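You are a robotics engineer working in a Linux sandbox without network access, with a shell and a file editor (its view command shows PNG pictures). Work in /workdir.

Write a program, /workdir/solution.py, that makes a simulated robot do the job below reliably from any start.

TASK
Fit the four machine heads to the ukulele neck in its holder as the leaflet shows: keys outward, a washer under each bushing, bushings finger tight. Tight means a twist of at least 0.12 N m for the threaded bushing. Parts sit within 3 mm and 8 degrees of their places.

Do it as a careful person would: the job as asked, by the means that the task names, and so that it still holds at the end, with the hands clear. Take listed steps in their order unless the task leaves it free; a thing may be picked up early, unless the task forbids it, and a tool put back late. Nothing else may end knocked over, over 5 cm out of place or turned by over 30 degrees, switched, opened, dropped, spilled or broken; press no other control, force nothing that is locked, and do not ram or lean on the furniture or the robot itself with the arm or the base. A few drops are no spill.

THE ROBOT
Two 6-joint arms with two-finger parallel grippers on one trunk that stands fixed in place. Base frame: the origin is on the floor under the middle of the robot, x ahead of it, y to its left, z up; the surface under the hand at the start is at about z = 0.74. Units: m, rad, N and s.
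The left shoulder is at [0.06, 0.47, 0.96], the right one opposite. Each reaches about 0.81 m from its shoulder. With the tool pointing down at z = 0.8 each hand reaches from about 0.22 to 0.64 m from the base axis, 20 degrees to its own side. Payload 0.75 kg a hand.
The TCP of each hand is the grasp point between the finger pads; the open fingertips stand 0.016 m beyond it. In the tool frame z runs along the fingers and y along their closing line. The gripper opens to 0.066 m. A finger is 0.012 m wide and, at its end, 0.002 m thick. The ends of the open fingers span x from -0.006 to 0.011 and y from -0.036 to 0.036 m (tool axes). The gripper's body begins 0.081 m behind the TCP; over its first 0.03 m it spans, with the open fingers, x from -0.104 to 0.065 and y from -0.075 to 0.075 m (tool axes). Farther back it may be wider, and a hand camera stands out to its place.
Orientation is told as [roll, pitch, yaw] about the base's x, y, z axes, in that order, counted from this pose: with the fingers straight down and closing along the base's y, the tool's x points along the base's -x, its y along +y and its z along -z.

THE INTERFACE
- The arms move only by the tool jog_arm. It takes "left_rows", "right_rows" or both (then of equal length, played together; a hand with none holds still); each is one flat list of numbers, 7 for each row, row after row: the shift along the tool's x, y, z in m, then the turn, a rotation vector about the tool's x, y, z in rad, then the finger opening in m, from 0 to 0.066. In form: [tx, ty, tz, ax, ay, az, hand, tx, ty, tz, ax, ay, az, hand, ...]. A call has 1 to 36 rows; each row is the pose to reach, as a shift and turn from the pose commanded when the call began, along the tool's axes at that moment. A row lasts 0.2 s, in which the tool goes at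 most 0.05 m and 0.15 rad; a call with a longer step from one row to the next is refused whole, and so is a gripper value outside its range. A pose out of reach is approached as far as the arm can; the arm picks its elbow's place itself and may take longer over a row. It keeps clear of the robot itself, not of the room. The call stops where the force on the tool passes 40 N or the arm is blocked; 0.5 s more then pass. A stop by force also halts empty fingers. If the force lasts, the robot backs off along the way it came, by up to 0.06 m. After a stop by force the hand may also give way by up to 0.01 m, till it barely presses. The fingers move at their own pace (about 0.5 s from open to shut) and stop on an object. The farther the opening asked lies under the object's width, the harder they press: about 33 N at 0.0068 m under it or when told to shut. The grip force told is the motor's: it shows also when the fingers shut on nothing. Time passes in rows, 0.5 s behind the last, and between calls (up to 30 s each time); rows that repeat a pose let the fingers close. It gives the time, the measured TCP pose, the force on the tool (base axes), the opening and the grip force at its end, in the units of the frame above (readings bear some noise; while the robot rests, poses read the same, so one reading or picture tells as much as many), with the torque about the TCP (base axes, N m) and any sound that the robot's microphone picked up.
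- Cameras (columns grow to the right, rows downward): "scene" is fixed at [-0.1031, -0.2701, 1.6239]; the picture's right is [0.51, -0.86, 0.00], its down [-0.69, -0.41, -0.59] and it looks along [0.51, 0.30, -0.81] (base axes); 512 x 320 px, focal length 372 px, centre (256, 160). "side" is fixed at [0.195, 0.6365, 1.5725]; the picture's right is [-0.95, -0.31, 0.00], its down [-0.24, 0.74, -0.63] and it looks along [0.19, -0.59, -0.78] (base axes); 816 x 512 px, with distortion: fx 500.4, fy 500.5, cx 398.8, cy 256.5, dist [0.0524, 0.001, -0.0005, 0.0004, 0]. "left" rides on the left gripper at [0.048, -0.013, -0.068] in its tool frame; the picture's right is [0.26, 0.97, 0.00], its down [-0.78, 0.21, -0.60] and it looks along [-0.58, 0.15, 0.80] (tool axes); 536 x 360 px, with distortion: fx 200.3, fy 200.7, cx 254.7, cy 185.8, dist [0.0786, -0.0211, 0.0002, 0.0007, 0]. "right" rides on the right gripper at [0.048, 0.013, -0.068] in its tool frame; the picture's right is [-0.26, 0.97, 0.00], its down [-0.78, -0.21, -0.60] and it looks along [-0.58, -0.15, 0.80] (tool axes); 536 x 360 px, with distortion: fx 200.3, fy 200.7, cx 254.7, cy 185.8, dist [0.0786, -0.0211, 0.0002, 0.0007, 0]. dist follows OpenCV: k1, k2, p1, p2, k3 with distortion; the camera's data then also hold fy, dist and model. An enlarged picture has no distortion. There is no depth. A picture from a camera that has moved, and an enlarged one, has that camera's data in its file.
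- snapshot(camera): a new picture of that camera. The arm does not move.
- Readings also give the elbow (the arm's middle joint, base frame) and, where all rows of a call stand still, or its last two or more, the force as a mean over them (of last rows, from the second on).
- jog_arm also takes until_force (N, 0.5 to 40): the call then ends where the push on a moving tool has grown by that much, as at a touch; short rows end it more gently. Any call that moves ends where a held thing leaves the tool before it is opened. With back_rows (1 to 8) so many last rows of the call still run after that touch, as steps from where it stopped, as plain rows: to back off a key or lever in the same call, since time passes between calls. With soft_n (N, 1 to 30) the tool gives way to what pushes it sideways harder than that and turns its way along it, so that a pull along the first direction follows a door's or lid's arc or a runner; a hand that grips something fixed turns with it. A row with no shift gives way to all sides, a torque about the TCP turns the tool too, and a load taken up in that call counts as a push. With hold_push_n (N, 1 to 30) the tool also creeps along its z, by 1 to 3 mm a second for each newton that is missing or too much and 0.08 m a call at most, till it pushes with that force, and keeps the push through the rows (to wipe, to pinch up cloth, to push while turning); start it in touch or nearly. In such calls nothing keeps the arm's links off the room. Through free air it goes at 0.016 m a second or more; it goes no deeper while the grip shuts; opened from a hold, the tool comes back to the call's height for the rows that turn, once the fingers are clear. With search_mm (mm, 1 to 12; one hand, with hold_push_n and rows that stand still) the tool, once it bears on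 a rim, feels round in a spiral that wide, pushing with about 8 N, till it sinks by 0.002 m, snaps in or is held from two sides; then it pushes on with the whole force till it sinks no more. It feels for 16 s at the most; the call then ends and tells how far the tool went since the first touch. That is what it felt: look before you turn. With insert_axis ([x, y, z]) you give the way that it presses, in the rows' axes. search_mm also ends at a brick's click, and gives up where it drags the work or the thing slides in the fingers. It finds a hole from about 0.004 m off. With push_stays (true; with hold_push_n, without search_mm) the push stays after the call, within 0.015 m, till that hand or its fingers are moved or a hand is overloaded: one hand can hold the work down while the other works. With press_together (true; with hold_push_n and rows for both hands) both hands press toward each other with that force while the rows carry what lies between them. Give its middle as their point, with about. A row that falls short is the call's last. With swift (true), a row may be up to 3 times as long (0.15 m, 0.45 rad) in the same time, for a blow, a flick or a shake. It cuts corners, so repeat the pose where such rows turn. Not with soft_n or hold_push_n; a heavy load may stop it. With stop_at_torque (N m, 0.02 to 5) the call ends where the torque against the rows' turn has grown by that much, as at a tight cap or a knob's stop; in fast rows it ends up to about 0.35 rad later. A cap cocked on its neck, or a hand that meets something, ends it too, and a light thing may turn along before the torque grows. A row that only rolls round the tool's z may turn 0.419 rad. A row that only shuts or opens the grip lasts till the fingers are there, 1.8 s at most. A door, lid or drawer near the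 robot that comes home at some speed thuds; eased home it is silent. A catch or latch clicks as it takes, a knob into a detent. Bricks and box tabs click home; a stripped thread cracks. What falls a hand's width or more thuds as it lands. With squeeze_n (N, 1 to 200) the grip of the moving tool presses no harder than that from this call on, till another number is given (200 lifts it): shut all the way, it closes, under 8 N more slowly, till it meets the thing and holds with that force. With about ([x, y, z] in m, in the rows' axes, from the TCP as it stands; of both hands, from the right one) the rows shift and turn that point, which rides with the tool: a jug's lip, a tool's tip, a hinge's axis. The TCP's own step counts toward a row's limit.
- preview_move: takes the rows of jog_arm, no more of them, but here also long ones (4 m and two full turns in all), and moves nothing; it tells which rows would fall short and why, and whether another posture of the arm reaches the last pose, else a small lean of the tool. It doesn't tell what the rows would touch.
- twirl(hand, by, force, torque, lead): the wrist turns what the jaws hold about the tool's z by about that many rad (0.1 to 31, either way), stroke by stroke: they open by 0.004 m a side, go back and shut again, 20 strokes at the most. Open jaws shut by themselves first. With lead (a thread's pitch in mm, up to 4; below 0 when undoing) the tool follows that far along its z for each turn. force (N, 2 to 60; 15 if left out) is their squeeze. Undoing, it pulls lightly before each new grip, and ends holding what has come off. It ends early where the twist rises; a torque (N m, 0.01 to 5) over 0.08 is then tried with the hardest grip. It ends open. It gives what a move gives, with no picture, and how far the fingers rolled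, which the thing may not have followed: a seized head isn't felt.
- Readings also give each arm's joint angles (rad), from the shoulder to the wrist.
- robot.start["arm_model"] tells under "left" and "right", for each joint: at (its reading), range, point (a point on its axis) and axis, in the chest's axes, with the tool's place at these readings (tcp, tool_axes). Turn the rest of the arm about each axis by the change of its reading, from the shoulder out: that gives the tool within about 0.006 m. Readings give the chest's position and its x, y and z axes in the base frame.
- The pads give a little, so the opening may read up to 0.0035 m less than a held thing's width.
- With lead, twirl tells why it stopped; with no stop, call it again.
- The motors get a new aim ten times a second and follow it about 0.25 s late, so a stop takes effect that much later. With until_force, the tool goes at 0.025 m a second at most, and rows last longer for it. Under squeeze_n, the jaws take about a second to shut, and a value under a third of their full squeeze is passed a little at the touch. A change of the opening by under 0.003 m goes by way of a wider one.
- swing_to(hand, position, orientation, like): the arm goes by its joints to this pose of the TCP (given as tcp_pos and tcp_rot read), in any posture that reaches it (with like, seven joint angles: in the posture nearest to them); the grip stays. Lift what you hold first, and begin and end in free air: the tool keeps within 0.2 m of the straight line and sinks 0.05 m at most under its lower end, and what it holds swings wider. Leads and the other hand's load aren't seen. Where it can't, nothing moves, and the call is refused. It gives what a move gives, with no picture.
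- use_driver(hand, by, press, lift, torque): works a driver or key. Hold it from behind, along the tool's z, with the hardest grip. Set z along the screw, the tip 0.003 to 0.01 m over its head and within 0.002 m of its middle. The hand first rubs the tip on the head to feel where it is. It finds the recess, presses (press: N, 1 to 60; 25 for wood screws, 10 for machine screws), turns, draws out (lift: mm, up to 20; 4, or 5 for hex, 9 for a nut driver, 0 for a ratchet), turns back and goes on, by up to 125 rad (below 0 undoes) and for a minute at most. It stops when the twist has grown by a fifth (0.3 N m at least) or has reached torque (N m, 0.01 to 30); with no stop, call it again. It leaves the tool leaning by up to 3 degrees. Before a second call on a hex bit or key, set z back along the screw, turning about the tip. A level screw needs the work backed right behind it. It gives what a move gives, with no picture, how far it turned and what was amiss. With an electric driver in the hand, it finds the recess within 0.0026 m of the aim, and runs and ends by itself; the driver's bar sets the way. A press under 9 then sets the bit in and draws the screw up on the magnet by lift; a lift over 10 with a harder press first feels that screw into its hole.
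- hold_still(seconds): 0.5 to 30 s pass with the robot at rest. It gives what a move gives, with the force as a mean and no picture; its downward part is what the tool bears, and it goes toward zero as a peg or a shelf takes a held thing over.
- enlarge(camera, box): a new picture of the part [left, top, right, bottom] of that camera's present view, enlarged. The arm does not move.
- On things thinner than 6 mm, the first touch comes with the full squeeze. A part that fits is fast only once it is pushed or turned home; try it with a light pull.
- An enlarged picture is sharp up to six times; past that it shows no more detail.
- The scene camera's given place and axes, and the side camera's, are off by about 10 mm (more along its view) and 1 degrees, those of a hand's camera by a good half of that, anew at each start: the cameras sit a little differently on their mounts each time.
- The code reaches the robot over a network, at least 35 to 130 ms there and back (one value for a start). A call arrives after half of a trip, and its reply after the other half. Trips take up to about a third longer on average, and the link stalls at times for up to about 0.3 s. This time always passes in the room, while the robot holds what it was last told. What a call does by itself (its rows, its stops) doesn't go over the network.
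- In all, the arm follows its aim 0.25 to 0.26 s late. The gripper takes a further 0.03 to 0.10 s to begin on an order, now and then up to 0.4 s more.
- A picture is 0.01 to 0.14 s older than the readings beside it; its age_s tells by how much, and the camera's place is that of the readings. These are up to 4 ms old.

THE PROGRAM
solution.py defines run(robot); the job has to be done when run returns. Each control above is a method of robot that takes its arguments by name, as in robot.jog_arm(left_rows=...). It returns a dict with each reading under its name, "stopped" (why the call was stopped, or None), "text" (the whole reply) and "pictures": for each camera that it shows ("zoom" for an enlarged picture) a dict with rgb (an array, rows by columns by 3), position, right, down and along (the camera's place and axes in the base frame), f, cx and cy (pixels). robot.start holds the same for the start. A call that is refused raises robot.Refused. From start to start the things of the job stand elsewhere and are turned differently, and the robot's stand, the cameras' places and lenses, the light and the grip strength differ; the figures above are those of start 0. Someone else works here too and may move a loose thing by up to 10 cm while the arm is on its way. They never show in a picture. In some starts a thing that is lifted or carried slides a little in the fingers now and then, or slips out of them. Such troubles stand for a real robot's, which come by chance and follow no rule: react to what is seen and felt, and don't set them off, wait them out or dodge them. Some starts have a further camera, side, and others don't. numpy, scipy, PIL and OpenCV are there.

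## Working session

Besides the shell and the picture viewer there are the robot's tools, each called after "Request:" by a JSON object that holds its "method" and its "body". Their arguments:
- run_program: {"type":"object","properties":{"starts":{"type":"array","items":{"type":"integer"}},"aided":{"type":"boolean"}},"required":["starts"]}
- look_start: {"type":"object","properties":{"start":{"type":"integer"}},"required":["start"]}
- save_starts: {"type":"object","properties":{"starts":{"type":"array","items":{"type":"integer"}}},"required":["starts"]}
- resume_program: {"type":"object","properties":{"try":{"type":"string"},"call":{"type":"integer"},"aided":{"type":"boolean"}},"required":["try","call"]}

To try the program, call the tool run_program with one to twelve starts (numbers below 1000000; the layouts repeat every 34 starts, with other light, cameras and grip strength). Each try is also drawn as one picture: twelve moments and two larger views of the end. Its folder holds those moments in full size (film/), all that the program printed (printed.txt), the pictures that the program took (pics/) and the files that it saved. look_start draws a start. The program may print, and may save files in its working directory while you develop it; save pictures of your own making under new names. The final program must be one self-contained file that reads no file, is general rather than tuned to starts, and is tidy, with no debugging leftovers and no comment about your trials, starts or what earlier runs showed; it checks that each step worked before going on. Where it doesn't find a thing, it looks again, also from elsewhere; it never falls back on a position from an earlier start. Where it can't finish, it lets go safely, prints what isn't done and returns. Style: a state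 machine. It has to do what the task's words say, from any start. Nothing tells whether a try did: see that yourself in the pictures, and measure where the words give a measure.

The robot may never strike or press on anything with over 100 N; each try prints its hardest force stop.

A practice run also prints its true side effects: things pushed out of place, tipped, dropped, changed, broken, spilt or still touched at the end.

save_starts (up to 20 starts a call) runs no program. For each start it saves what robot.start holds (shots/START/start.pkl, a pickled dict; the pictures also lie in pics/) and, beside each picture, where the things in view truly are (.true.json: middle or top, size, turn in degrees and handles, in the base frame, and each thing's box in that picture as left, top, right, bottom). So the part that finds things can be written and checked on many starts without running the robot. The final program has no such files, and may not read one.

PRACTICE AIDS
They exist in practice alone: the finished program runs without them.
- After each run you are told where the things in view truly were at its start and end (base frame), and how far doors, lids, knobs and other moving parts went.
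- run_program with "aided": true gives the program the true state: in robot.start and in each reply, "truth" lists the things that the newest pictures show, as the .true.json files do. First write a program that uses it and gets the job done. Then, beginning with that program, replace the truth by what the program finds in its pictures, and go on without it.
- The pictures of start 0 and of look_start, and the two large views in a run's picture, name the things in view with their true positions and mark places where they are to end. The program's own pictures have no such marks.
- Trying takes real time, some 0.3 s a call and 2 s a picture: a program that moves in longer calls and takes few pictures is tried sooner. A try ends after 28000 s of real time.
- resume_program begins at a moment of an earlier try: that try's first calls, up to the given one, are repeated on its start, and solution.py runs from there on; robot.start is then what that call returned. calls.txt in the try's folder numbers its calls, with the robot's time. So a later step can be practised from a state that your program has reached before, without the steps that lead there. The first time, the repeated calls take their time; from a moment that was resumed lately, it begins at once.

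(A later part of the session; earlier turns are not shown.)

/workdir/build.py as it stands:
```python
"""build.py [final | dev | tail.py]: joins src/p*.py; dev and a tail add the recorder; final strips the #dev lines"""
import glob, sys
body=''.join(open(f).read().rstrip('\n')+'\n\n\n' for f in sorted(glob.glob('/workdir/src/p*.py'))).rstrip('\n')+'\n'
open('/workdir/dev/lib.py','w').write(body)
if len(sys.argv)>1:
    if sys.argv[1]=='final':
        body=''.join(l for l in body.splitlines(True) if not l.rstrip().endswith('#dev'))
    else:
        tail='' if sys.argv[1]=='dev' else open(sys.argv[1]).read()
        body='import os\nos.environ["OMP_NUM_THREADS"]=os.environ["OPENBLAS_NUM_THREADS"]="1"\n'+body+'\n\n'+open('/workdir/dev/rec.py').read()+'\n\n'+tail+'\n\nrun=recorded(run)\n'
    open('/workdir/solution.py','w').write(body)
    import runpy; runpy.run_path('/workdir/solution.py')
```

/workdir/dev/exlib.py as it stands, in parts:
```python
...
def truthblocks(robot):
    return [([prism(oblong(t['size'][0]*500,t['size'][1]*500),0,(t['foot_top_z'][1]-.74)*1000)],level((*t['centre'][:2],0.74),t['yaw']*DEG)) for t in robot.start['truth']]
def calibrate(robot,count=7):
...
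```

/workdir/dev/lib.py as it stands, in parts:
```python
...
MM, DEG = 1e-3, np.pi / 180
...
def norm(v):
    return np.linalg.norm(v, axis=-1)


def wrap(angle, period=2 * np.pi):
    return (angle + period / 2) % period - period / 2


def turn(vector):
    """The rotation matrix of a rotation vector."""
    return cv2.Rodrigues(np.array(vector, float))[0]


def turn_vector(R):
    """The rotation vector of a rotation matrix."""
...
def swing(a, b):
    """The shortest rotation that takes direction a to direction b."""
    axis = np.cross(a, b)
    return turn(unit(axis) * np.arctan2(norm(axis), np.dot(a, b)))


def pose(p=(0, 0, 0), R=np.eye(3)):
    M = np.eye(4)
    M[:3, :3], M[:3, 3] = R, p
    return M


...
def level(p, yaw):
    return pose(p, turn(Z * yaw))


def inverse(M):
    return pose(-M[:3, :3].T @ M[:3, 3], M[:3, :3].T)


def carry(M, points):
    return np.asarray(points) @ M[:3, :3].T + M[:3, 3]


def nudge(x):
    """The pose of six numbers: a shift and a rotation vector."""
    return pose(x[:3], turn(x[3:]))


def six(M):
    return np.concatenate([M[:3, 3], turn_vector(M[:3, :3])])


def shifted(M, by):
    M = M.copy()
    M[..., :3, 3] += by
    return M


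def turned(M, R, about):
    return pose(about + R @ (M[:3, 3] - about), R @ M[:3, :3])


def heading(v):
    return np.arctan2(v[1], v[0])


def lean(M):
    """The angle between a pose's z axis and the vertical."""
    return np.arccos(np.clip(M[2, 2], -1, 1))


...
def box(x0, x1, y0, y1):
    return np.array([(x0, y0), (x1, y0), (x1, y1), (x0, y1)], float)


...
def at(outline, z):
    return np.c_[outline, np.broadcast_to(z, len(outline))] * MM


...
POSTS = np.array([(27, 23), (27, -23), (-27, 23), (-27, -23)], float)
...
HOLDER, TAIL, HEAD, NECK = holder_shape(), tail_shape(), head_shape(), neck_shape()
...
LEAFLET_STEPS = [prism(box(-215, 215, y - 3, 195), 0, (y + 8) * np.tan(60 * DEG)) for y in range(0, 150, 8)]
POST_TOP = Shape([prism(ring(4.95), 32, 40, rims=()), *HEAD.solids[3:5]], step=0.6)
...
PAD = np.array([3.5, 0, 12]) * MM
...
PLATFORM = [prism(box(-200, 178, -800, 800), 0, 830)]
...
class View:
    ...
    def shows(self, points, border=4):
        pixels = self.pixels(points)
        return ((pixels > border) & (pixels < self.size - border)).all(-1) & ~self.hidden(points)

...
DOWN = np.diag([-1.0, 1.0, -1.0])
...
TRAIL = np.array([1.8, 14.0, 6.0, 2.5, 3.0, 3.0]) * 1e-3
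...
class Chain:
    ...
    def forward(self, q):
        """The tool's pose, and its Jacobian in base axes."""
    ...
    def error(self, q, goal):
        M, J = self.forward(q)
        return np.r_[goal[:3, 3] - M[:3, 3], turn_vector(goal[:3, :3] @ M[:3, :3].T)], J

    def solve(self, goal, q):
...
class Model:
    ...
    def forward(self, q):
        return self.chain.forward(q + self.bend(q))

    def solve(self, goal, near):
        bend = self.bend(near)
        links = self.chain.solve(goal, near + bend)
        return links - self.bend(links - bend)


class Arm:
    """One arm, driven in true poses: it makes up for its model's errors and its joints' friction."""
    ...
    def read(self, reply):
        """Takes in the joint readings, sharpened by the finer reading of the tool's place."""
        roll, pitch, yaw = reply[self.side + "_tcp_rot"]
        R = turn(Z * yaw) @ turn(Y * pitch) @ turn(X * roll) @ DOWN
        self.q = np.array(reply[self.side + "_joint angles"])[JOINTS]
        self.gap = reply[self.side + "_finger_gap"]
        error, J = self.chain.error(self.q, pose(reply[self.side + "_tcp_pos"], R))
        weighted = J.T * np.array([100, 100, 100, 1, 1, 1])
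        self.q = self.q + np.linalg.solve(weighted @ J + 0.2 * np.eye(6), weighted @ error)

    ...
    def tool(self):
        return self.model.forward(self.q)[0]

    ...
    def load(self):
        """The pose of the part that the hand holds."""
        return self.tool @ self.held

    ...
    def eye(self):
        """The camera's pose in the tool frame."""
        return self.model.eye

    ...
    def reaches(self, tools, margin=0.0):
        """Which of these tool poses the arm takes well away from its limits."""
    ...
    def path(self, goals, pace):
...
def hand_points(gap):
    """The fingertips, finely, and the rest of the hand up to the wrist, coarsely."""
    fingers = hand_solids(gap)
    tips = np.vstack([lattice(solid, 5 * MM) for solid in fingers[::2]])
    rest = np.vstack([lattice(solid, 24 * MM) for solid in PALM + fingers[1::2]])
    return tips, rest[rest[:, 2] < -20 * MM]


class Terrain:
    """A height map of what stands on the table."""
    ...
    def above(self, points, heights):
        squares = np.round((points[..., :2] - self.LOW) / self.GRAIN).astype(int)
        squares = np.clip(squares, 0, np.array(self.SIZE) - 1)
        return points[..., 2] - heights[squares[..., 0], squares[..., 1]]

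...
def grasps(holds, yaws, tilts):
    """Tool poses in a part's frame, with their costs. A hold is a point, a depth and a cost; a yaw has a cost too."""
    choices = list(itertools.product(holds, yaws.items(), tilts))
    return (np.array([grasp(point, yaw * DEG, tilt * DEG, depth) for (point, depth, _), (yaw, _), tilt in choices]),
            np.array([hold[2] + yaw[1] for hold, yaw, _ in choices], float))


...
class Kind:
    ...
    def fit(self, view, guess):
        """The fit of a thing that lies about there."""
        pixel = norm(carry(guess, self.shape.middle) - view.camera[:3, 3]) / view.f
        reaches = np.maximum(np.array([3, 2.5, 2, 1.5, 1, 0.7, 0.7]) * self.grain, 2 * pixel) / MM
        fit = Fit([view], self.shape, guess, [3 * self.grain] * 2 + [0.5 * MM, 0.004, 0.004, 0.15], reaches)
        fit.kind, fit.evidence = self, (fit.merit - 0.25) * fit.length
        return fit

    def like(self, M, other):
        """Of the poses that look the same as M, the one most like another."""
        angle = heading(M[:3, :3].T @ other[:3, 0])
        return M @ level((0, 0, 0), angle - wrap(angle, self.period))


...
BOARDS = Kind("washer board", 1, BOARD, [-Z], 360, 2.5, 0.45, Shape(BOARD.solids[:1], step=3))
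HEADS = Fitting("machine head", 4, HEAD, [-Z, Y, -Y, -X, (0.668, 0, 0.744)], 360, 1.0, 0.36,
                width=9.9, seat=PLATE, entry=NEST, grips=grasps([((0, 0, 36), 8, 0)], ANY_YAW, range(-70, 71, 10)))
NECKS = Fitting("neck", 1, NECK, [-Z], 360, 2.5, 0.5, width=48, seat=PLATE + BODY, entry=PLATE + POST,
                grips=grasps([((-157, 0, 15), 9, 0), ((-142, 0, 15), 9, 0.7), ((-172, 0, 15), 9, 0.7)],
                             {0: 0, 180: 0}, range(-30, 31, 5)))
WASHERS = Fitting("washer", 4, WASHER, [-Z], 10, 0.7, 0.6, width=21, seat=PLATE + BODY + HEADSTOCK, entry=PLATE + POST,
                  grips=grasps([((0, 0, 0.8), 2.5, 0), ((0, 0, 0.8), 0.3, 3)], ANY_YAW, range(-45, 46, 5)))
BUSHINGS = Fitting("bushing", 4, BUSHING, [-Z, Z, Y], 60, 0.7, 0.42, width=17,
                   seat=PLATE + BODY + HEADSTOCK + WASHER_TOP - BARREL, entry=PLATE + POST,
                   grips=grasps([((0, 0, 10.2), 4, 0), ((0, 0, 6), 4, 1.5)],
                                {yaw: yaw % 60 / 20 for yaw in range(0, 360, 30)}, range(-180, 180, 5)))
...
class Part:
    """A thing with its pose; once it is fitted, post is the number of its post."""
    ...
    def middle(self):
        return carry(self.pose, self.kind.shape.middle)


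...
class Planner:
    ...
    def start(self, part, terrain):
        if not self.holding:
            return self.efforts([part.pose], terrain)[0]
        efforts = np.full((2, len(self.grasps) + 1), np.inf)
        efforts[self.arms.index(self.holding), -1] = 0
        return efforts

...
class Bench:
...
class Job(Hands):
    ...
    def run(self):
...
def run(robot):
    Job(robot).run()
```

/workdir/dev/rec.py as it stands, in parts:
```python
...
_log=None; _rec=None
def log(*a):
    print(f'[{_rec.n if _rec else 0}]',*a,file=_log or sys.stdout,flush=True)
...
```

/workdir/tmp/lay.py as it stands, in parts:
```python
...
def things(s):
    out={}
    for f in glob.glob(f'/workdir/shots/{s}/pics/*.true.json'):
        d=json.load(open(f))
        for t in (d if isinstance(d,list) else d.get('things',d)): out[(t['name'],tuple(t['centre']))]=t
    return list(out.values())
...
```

```bash
cd /workdir && cat dev/ex2.py | head -40; python3 - <<'E'
import pickle,numpy as np
np.set_printoptions(suppress=True,precision=3)
for f in ('holders','nestposes'):
    d=pickle.load(open('/workdir/tmp/%s.pkl'%f,'rb')); print(f,type(d),len(d)); k=list(d)[:20] if isinstance(d,dict) else [0]; print(k); print(str(d[k[0]])[:400])
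E
grep -h "chi" runs/030_start3/log.txt | cut -c1-300
```

```text
exec(open('/workdir/dev/exlib.py').read())
KINDS=dict(H=HEADS,N=NECKS,W=WASHERS,B=BUSHINGS)
def checkpoint(job,name):
    kn={v:k for k,v in KINDS.items()}
    d=dict(n=_rec.n+getattr(job,'n0',0),name=name,holder=job.holder,parts=[(kn[p.kind],p.pose,p.post) for p in job.parts],out=[a.side for a in job.out],
      fixtures=[([(s.lower,s.upper) for s in so],M) for so,M in job.fixtures],
      arms=[dict({k:getattr(a,k) for k in('calibration','command','lead','opening','mount','held','q','lens')},part=job.parts.index(a.part) if a.part else None) for a in job.arms])
    keep('ck',d); log('CHECKPOINT',name,d['n'])
def restore(robot,run,name):
    d=[d for d in loadall('/workdir/runs/%s/ck.pkl'%run) if d['name']==name][-1]
    import copy
    class R0: start=unpack(loadall('/workdir/runs/%s/rec.pkl'%run)[0][2])
    st=robot.start; st.setdefault('pictures',{})
    for a,s in zip(d['arms'],('left','right')): st['pictures'][s]=a['lens']
    for k in('arm_model','chest position','chest axes'): st.setdefault(k,R0.start.get(k))
    job=Job(robot); job.n0=d['n']; job.holder=d['holder']; job.parts=[]
    for k,M,post in d['parts']: job.parts.append(Part(KINDS[k],M)); job.parts[-1].post=post
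    job.fixtures=[([Solid(*s) for s in so],M) for so,M in d['fixtures']]; job.out={a for a in job.arms if a.side in d['out']}
    for a,e in zip(job.arms,d['arms']):
        log('resume dq',(a.q-e['q'])*1000)
        for k in('calibration','command','lead','opening','mount','held'): setattr(a,k,e[k])
        a.part=None if e['part'] is None else job.parts[e['part']]
    return job
def aided_setup(robot):
    L,R,cal,walls=calibrate(robot,6); job=Job.__new__(Job); job.arms=[L,R]; job.holder=H=cal.holder; z0=H[2,3]; job.out=set(); job.parts=[]
    job.fixtures=[(walls[3:],pose((0.05,0,0.74)))]
    for t in robot.start['truth']:
        c=np.array([*t['centre'][:2],z0]); y=t['yaw']*DEG; n=t['name']
        if n=='machine head': P=headpose(t); P[2,3]=z0; job.parts.append(Part(HEADS,P))
        if n=='washer': job.parts.append(Part(WASHERS,level(c+Z*0.018,0)))
        if n=='threaded bushing': job.parts.append(Part(BUSHINGS,level(c,y+30*DEG)))
        if 'neck' in n: job.parts.append(Part(NECKS,level(c,y)@pose((0.156,0,0))))
        if n=='washer board': job.fixtures.append((BOARD.solids,level(c,y)))
    return job
def doall(job,kind,n=4):
    for k in range(10):
        if sum(p.kind is kind and p.post is not None for p in job.parts)>=n: break
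        t=time.process_time(); arm,grip,goal,post,part=job.choose(kind)
        log('PLAN',kind.name,arm.side,'post',post,'from',part.pose[:3,3]*1000,'to',goal[:3,3]*1000,'tilt %.0f twist %.0f/%.0f cpu %.1f'%(np.arcsin((goal@grip)[2,0])/DEG,arm.twist(part.pose@grip)/DEG,arm.twist(goal@grip)/DEG,time.process_time()-t))
        job.pick(arm,part,grip)
holders <class 'dict'> 20
[0, 1, 2, 3, 4, 5, 6, 7, 8, 9, 10, 11, 12, 13, 14, 15, 16, 17, 18, 19]
[[-0.035  0.999  0.     0.461]
 [-0.999 -0.035  0.     0.016]
 [ 0.     0.     1.     0.74 ]
 [ 0.     0.     0.     1.   ]]
nestposes <class 'dict'> 4
[0, 3, 6, 14]
({'left': {'at': [1.07425, 0.39654, 0.0, 1.07931, 0.00017, 1.68232, 1.06867], 'range': [[-3.05433, 3.05433], [-1.81514, 1.22173], [0.0, 0.0], [0.03491, 3.10669], [-3.05433, 3.05433], [-1.8326, 2.19911], [-3.05433, 3.05433]], 'point': [[0.06, 0.47, -0.048], [0.06, 0.47, 0.0], [0.06, 0.47, 0.0], [0.1414, 0.3198, 0.2537], [0.2362, 0.1448, 0.2727], [0.2836, 0.0572, 0.2822], [0.2828, 0.0588, 0.1774]], 
[37] chi [array([3. , 3.1, 2.9, 3.1, 1.9, 1.8, 2.4, 3.3, 0.3]), array([4. , 1.5, 1.3, 1.3, 2.4, 1.5, 1.7, 0.6])] [456.69  61.78 741.34] mm [  0.     0.   -90.77] deg [645.64  87.26 741.24] mm [  0.     0.   -98.93] deg
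```

```bash
cd /workdir && grep -n "def headpose" -A4 dev/*.py | head -8; cat > dev/fake.py <<'E'
"""dry run of the logic: python3 dev/fake.py [-v] [-d seed] layouts..."""
import os,sys
os.environ["OMP_NUM_THREADS"]=os.environ["OPENBLAS_NUM_THREADS"]="1"
sys.path[:0]=['/workdir/tmp']
exec(compile(open('/workdir/dev/lib.py').read(),'/workdir/dev/lib.py','exec')); exec(open('/workdir/dev/rec.py').read())
from lay import things
snap=lambda *a:None
HOLD=pickle.load(open('/workdir/tmp/holders.pkl','rb'))
class World:
    class Refused(Exception): pass
    def __init__(w,s,seed):
        w.start=pickle.load(open('/workdir/shots/%d/start.pkl'%s,'rb')); w.n=0; w.time=0; w.pics=0; w.last=w.start; w.rng=np.random.default_rng(seed+s); w.trouble=seed
        w.arms={k:Arm(w,k) for k in('left','right')}; w.H=HOLD[s]; w.P=[]; w.hits={}
        for a in w.arms.values(): a.aim=a.q.copy(); a.cmd=a.chain.forward(a.q)[0]; a.turning=None
        for t in things(s):
            c=np.array([*t['centre'][:2],.74]); y=t['yaw']*DEG; n=t['name']
            if n=='machine head': w.P.append(Part(HEADS,level(c,y+np.pi/2)@pose((-.0168,0,0))))
            if n=='washer': w.P.append(Part(WASHERS,level(c+Z*0.018,0)))
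            if n=='threaded bushing':
                M=level(c+Z*(t['foot_top_z'][0]-.74)*(t['tilt']==0),y+30*DEG)@BUSHINGS.rests[{0:0,180:1,90:2}[int(round(t['tilt']/90)*90)]]; w.P.append(Part(BUSHINGS,M))
            if 'neck' in n: w.P.append(Part(NECKS,level(c,y)@pose((0.156,0,0))))
            if n=='washer board': w.P.append(Part(BOARDS,level(c,y)))
            if n=='leaflet' and c[1]<.4: w.L=level(c,y)@pose((0,-.088,0))
    def terrain(w,*out): return Terrain(.74,[(PLATFORM,np.eye(4)),(HOLDER.solids+TAIL.solids,w.H),(LEAFLET_STEPS,w.L)]+[p.body for p in w.P if p not in out])
    def seat(w,kind,post): return w.H@(pose(Z*kind.seat) if kind is NECKS else pose((*POSTS[post]*MM,kind.seat)))
    def drop(w,p):
        for post in range(p.kind.count):
            S=w.seat(p.kind,post)
            if norm((p.pose-S)[:2,3])<.003 and lean(p.pose)<.1: p.pose=level(S[:3,3]+Z*.006*(p.kind is BUSHINGS),heading(p.pose[:,0])); p.post=post; return
        rest=min(p.kind.rests,key=lambda r:abs(lean(r)-lean(p.pose))); R=swing(p.pose[:3,:3]@(p.kind.like(rest,p.pose) if 0 else rest)[2,:3],Z) if lean(rest)<.1 or lean(rest)>3 else np.eye(3)
        p.pose=turned(p.pose,R,p.middle); T=w.terrain(p); pts=carry(p.pose,p.kind.shape.points); p.pose=shifted(p.pose,-Z*T.above(pts,T.heights).min())
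    def scatter(w,p,at):
        T=w.terrain(p)
        for k in range(300):
            M=level(np.r_[at[:2]+w.rng.uniform(-1,1,2)*(.05+k/3000),.74],w.rng.uniform(0,7) if p.kind.small else heading(p.pose[:,0]))@p.kind.rests[w.rng.integers(len(p.kind.rests))]
            if M[0,3]>.22 and T.above(carry(M,p.kind.shape.points),T.medium).min()>-1e-3: p.pose=M; log('** scattered',p.kind.name,p.middle*1000,lean(M)/DEG); return
    def jog_arm(w,left_rows=None,right_rows=None,**o):
        side='left' if left_rows else 'right'; a=w.arms[side]; rows=np.reshape(left_rows or right_rows,(-1,7)); assert 1<=len(rows)<=36; w.n+=1; w.time+=.2*len(rows)+.6; O=B=a.cmd; stop=None; text=''
        other=[b for b in w.arms.values() if b is not a][0]
        T=w.terrain(a.part,*[p for p in w.P if p.kind.small and norm(p.middle[:2]-carry(a.tool,PAD)[:2])<.02])
        for r in rows:
            M=O@nudge(r[:6]); d=six(inverse(B)@M); B=M
            if norm(d[:3])>.05 or norm(d[3:])>.15 or not 0<=r[6]<=.066: raise w.Refused('row too long')
            a.aim=a.chain.solve(M,a.aim); a.cmd=M; e=norm(a.chain.error(a.aim,M)[0][:3])
            if e>.003: text+='short by %.4f m '%e
            before=a.tool; a.q=np.clip(a.q,a.aim-TRAIL,a.aim+TRAIL); tool=a.tool
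            if r[6]>.002:
                if a.part: p=a.part; a.part=None; w.drop(p)
                a.gap=r[6]; a.turning=None
            elif a.gap>.002 and not a.part and not a.turning:
                pad=carry(tool,PAD); a.gap=0
                for p in w.P:
                    if p.kind is not BOARDS and norm(carry(p.pose,p.kind.grasps[::7]@np.r_[PAD,1]@np.eye(4)[:,:3])-pad).min()<.005:
                        a.gap=p.kind.width-.001
                        if p.kind is BUSHINGS and p.post is not None: a.turning=p; a.slip=0
                        else: a.part=p; a.held=inverse(tool)@p.pose; p.post=None
            if a.turning:
                p=a.turning; d=turn_vector(tool[:3,:3]@before[:3,:3].T)[2]
                if p.pose[2,3]>w.seat(BUSHINGS,0)[2,3]: p.pose=shifted(turned(p.pose,turn(Z*d),p.middle),Z*d/2/np.pi*MM)
                else: a.slip+=d; a.gap=.0196*np.cos(abs(wrap(a.slip-30*DEG,60*DEG)))-.0006; p.tight=True
            if a.part:
                a.part.pose=tool@a.held
                if w.trouble and a.part.pose[2,3]>.8 and w.rng.random()<.0015: p=a.part; a.part=None; a.gap=0; w.scatter(p,p.pose[:3,3]); stop='slipped out'; break
                if w.trouble and w.rng.random()<.003: a.held=turned(a.held,turn(Y*w.rng.normal()*(.2 if a.part.kind.small else .02)),PAD); log('** slid')
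            room=min(T.room(tool,P,T.heights) for P in hand_points(round(float(a.gap),3)))
            if a.part and norm((a.part.pose-w.H)[:2,3])>.05: room=min(room,T.room(a.part.pose,a.part.kind.shape.points[::5],T.heights)+.003)
            if room<-.0015: w.hits[w.n]=round(room*1000,1); log('** HIT',side,room*1000,tool[:3,3])
            near=norm(carry(tool,hand_points(.03)[1][::5])[:,None]-carry(other.tool,hand_points(.03)[1][::5])).min()
            if near<.03: w.hits[w.n]='hands %.0f'%(near*1000)
        r=dict(stopped=stop,text=text,time=w.time)
        for k,b in w.arms.items():
            R=b.tool[:3,:3]@DOWN; r.update({k+'_tcp_pos':b.tool[:3,3],k+'_tcp_rot':[np.arctan2(R[2,1],R[2,2]),-np.arcsin(R[2,0]),np.arctan2(R[1,0],R[0,0])],k+'_joint angles':np.insert(b.q,2,0),k+'_finger_gap':b.gap,k+'_torque':[0,0,0]})
        w.last=r; return r
    def enlarge(w,camera,box):
        L=w.arms[camera].lens; k=536/(box[2]-box[0]); w.pics+=1; w.n+=1
        return dict(pictures=dict(zoom=dict(rgb=np.zeros((357,536,3),np.uint8),f=L['f']*k,cx=(L['cx']-box[0])*k,cy=(L['cy']-box[1])*k)))
class Fit:
    def __init__(f,views,shape,guess,spread,reaches,axes=None):
        C=[W.H] if shape is HOLDER else [p.kind.like(p.pose,guess) for p in W.P if p.kind.shape is (HEAD if shape is POST_TOP else shape)]
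        if shape is POST_TOP: C=[pose(M[:3,3]) for M in C]
        d=lambda M:norm(carry(M,shape.middle)-carry(guess,shape.middle))+norm(six(inverse(M)@guess)[3:])*min(shape.size,.05)/2
        M=min(C,key=d); ok=d(M)<reaches[0]*1.7*MM; f.pose=shifted(M,W.rng.normal(size=3)*1e-4) if ok else guess
        P=carry(f.pose,shape.points); share=views[0].shows(P).mean(); f.length=share*shape.lengths.sum()*.6; f.merit=f.quality=.8 if ok and share>.05 else .1
def spot(self,view,kind,middle,half,ground,floor=0):
    return [f for p in W.P if p.kind is kind and (abs((p.middle if kind.small else p.pose[:3,3])-middle)[:2]<half).all() for f in [kind.fit(view,p.pose)] if f.merit>.5]
Bench.spot=spot
def calibrate(self): self.holder,self.leaflet=W.H,W.L
Bench.calibrate=calibrate
A=sys.argv[1:]; seed=int(A.pop(A.index('-d')+1)) if '-d' in A else 0
for s in [int(a) for a in A if a.isdigit()]:
    W=_rec=World(s,seed); _log=open('/workdir/tmp/fake%d.txt'%s,'w'); t=time.process_time(); print('==',s,flush=True)
    try: run(W)
    except Exception: traceback.print_exc(limit=-3)
    _log.close(); L=open('/workdir/tmp/fake%d.txt'%s).read()
    print('   calls',W.n,'pics',W.pics,'sim %.0f cpu %.0f'%(W.time,time.process_time()-t),'fitted',sum(p.post is not None for p in W.P),'tight',sum(p.tight for p in W.P),'relays',len(re.findall('\] down',L)),'maxcost',max(map(float,re.findall(r'PLAN.*cost ([\d.]+)',L)),default=0),'spanner',re.findall(r'SPANNER \d (\w)\w+ tilt (-?\d+)',L),'hits',dict(list(W.hits.items())[:6]),flush=True)
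E
python3 build.py && timeout 500 python3 dev/fake.py 0 2>&1 | tail -30
```

```text
dev/exlib.py:62:def headpose(t): 
dev/exlib.py-63-    y=(t['yaw']+90)*DEG; return level((t['centre'][0]-0.017*np.cos(y),t['centre'][1]-0.017*np.sin(y),0.74),y)
/workdir/dev/fake.py:95: SyntaxWarning: invalid escape sequence '\]'
  print('   calls',W.n,'pics',W.pics,'sim %.0f cpu %.0f'%(W.time,time.process_time()-t),'fitted',sum(p.post is not None for p in W.P),'tight',sum(p.tight for p in W.P),'relays',len(re.findall('\] down',L)),'maxcost',max(map(float,re.findall(r'PLAN.*cost ([\d.]+)',L)),default=0),'spanner',re.findall(r'SPANNER \d (\w)\w+ tilt (-?\d+)',L),'hits',dict(list(W.hits.items())[:6]),flush=True)
== 0
Traceback (most recent call last):
  File "/workdir/dev/lib.py", line 1911, in run
    state = getattr(self, "do_" + state.name.lower())()
  File "/workdir/dev/lib.py", line 1798, in do_calibrate
    self.calibrate()
    ~~~~~~~~~~~~~~^^
  File "/workdir/dev/fake.py", line 87, in calibrate
    def calibrate(self): self.holder,self.leaflet=W.H,W.L
                                                      ^^^
AttributeError: 'World' object has no attribute 'L'
   calls 0 pics 0 sim 0 cpu 0 fitted 0 tight 0 relays 0 maxcost 0 spanner [] hits {}
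```

```bash
cd /workdir && sed -i "s/findall('\\\\\] down'/findall('] down'/" dev/fake.py && python3 - <<'E'
import sys; sys.path.insert(0,'/workdir/tmp')
from lay import things
import re
for s in range(20):
    T=things(s); from collections import Counter
    print(s,[(t['centre'][:2],t['yaw']) for t in T if 'leaf' in t['name']],dict(Counter(t['name'][-5:] for t in T)))
E
grep -h "chi" runs/027*/log.txt runs/030*/log.txt | sed 's/.*\])\] //' | cut -c1-200 | head -5
```

```text
0 [] {' head': 4, ' neck': 1, 'asher': 4, 'shing': 4, 'board': 1}
1 [] {' head': 4, ' neck': 1, 'asher': 4, 'shing': 4, 'board': 1}
2 [([0.7, 0.16], -90.0)] {' head': 4, ' neck': 1, 'asher': 4, 'shing': 4, 'board': 1, 'aflet': 1}
3 [([0.733, 0.086], -98.0)] {' head': 4, ' neck': 1, 'asher': 4, 'shing': 4, 'board': 1, 'aflet': 1}
4 [([0.709, 0.209], -106.0)] {' head': 4, ' neck': 1, 'asher': 4, 'shing': 4, 'board': 1, 'aflet': 1, ' knob': 1}
5 [] {' head': 4, ' neck': 1, 'asher': 4, 'shing': 4, 'board': 1}
6 [([0.7, 0.081], -101.0)] {' head': 4, ' neck': 1, 'asher': 4, 'shing': 4, 'board': 1, 'aflet': 1}
7 [] {' head': 4, ' neck': 1, 'asher': 4, 'shing': 4, 'board': 1}
8 [] {' head': 4, ' neck': 1, 'asher': 4, 'shing': 4, 'board': 1}
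9 [([0.726, 0.143], -92.0)] {' head': 4, ' neck': 1, 'asher': 4, 'shing': 4, 'board': 1, 'aflet': 1}
10 [([0.722, 0.146], -88.0)] {' head': 4, ' neck': 1, 'asher': 4, 'shing': 4, 'board': 1, 'aflet': 1}
11 [([0.718, 0.147], -89.0)] {' head': 4, ' neck': 1, 'asher': 4, 'shing': 4, 'board': 1, 'aflet': 1}
12 [] {' head': 4, ' neck': 1, 'asher': 4, 'shing': 4, 'board': 1}
13 [([0.661, 0.178], -86.0)] {' head': 4, ' neck': 1, 'asher': 4, 'shing': 4, 'board': 1, 'aflet': 1}
14 [([0.743, 0.1], -94.0)] {' head': 4, ' neck': 1, 'asher': 4, 'shing': 4, 'board': 1, 'aflet': 1}
15 [] {' head': 4, ' neck': 1, 'asher': 4, 'shing': 4, 'board': 1}
16 [([0.766, 0.077], -92.0)] {' head': 4, ' neck': 1, 'asher': 4, 'shing': 4, 'board': 1, 'aflet': 1}
17 [([0.748, 0.15], -87.0)] {' head': 4, ' neck': 1, 'asher': 4, 'shing': 4, 'board': 1, 'aflet': 1}
18 [] {' head': 4, ' neck': 1, 'asher': 4, 'shing': 4, 'board': 1}
19 [([0.769, 0.079], -90.0)] {' head': 4, ' neck': 1, 'asher': 4, 'shing': 4, 'board': 1, 'aflet': 1}
[509.62  63.72 740.76] mm [  0.   0. -91.] deg [715.26  99.08 739.82] mm [  0.     0.   -89.89] deg
[508.16 -23.16 741.1 ] mm [  0.     0.   -89.11] deg [679.49  88.96 741.22] mm [  0.     0.   -92.67] deg
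[456.69  61.78 741.34] mm [  0.     0.   -90.77] deg [645.64  87.26 741.24] mm [  0.     0.   -98.93] deg
[449.58  19.35 739.73] mm [  0.     0.   -90.34] deg [608.42 158.6  739.54] mm [  0.     0.   -91.48] deg
[450.71  70.71 740.6 ] mm [  0.     0.   -89.48] deg [614.66 238.05 741.93] mm [   0.      0.   -104.62] deg
```

```bash
cd /workdir && sed -i "s/w.H=HOLD\[s\]; w.P=\[\]/w.H=HOLD[s]; w.L=level(w.H[:3,3]+[.17,.1,0],-np.pi\/2); w.P=[]/" dev/fake.py && timeout 550 python3 dev/fake.py 0 2>&1 | tail -30; grep -E "PLAN|SETB|\*\*" tmp/fake0.txt | cut -c1-170 | head -40
```

```text
== 0
Done: all parts are fitted and the bushings are tight.
   calls 883 pics 192 sim 1570 cpu 20 fitted 10 tight 4 relays 0 maxcost 4.2 spanner [('r', '20'), ('l', '14'), ('r', '14'), ('l', '5')] hits {140: np.float64(-18.9)}
[63] PLAN machine head left post 2 cost 1.7 from [383.03 255.99 764.88] lean 0 tilt 10 to [484.93  42.18 758.  ] lean 0
[71] PLAN machine head left post 2 cost 1.1 held to [484.93  42.18 758.  ] lean 0
[79] PLAN machine head right post 0 cost 1.4 from [ 551.99 -104.08  765.11] lean 0 tilt 20 to [483.04 -11.79 758.  ] lean 0
[87] PLAN machine head right post 0 cost 0.9 held to [483.04 -11.79 758.  ] lean 0
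[95] PLAN machine head right post 1 cost 1.3 from [ 484.93 -185.01  765.08] lean 0 tilt 10 to [437.07 -10.18 758.  ] lean 0
[103] PLAN machine head right post 1 cost 0.6 held to [437.07 -10.18 758.  ] lean 0
[112] PLAN machine head right post 3 cost 4.2 from [ 466.91 -115.05  765.02] lean 0 tilt 20 to [438.96  43.79 758.  ] lean 0
[119] PLAN machine head right post 3 cost 2.3 held to [438.96  43.79 758.  ] lean 0
[135] PLAN neck left post 0 cost 0.3 from [293.95 167.65 753.77] lean 0 tilt 0 to [461.  16. 774.] lean 0
[140] ** HIT left -18.94037624469769 [0.29 0.17 0.76]
[140] ** HIT left -18.94037624469769 [0.29 0.17 0.76]
[142] PLAN neck left post 0 cost 0.3 held to [461.  16. 774.] lean 0
[163] PLAN washer right post 0 cost 1.7 from [ 265.   -177.8   758.82] lean 0 tilt 20 to [483.04 -11.79 788.  ] lean 0
[171] PLAN washer right post 0 cost 0.9 held to [483.04 -11.79 788.  ] lean 0
[187] PLAN washer right post 2 cost 3.7 from [ 265.1  -133.06  758.98] lean 0 tilt 30 to [484.93  42.18 788.  ] lean 0
[194] PLAN washer right post 2 cost 2.3 held to [484.93  42.18 788.  ] lean 0
[207] PLAN washer right post 1 cost 0.7 from [ 264.97 -267.84  758.76] lean 0 tilt 10 to [437.07 -10.18 788.  ] lean 0
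[214] PLAN washer right post 1 cost 0.6 held to [437.07 -10.18 788.  ] lean 0
[227] PLAN washer right post 3 cost 2.6 from [ 264.87 -222.94  758.86] lean 0 tilt 25 to [438.96  43.79 788.  ] lean 0
[234] PLAN washer right post 3 cost 1.4 held to [438.96  43.79 788.  ] lean 0
[258] PLAN bushing right post 0 cost 1.4 from [382.15 -86.13 746.9 ] lean 0 tilt 20 to [483.04 -11.79 782.6 ] lean 0
[266] PLAN bushing right post 0 cost 0.9 held to [483.04 -11.79 782.6 ] lean 0
[411] PLAN bushing right post 2 cost 3.4 from [ 552.86 -180.97  746.69] lean 0 tilt 30 to [484.93  42.18 782.6 ] lean 0
[418] PLAN bushing right post 2 cost 2.4 held to [484.93  42.18 782.6 ] lean 0
[566] PLAN bushing right post 1 cost 0.7 from [ 534.07 -232.92  746.87] lean 0 tilt 10 to [437.07 -10.18 782.6 ] lean 0
[574] PLAN bushing right post 1 cost 0.6 held to [437.07 -10.18 782.6 ] lean 0
[719] PLAN bushing right post 3 cost 2.5 from [ 207.95 -114.97  746.72] lean 0 tilt 25 to [438.96  43.79 782.6 ] lean 0
[726] PLAN bushing right post 3 cost 1.4 held to [438.96  43.79 782.6 ] lean 0
```

```bash
cd /workdir && ls && wc -l src/* dev/*.py build.py && cat build.py
```

```text
build.py
dev
pics
runs
shots
solution.py
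src
src_ctx4
src_ctx5
start0
tmp
   103 src/p1_geometry.py
   119 src/p2_shapes.py
    85 src/p2b_things.py
   220 src/p3_vision.py
   302 src/p4_arm.py
   160 src/p5_bench.py
   160 src/p6_parts.py
   264 src/p7_bench.py
   505 src/p8_job.py
    59 dev/dv.py
    25 dev/e1.py
    26 dev/e10.py
    13 dev/e11.py
    17 dev/e12.py
    46 dev/e2.py
    27 dev/e3.py
     5 dev/e4.py
    13 dev/e5.py
    26 dev/e6.py
    24 dev/e7.py
    11 dev/e8.py
    22 dev/e9.py
    66 dev/ex.py
    41 dev/ex2.py
    63 dev/exlib.py
    95 dev/fake.py
  1930 dev/lib.py
    63 dev/rec.py
     9 dev/util.py
   112 dev/v0.py
    12 build.py
  4623 total
"""build.py [final | dev | tail.py]: joins src/p*.py; dev and a tail add the recorder; final strips the #dev lines"""
import glob, sys
body=''.join(open(f).read().rstrip('\n')+'\n\n\n' for f in sorted(glob.glob('/workdir/src/p*.py'))).rstrip('\n')+'\n'
open('/workdir/dev/lib.py','w').write(body)
if len(sys.argv)>1:
    if sys.argv[1]=='final':
        body=''.join(l for l in body.splitlines(True) if not l.rstrip().endswith('#dev'))
    else:
        tail='' if sys.argv[1]=='dev' else open(sys.argv[1]).read()
        body='import os\nos.environ["OMP_NUM_THREADS"]=os.environ["OPENBLAS_NUM_THREADS"]="1"\n'+body+'\n\n'+open('/workdir/dev/rec.py').read()+'\n\n'+tail+'\n\nrun=recorded(run)\n'
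    open('/workdir/solution.py','w').write(body)
    import runpy; runpy.run_path('/workdir/solution.py')
```

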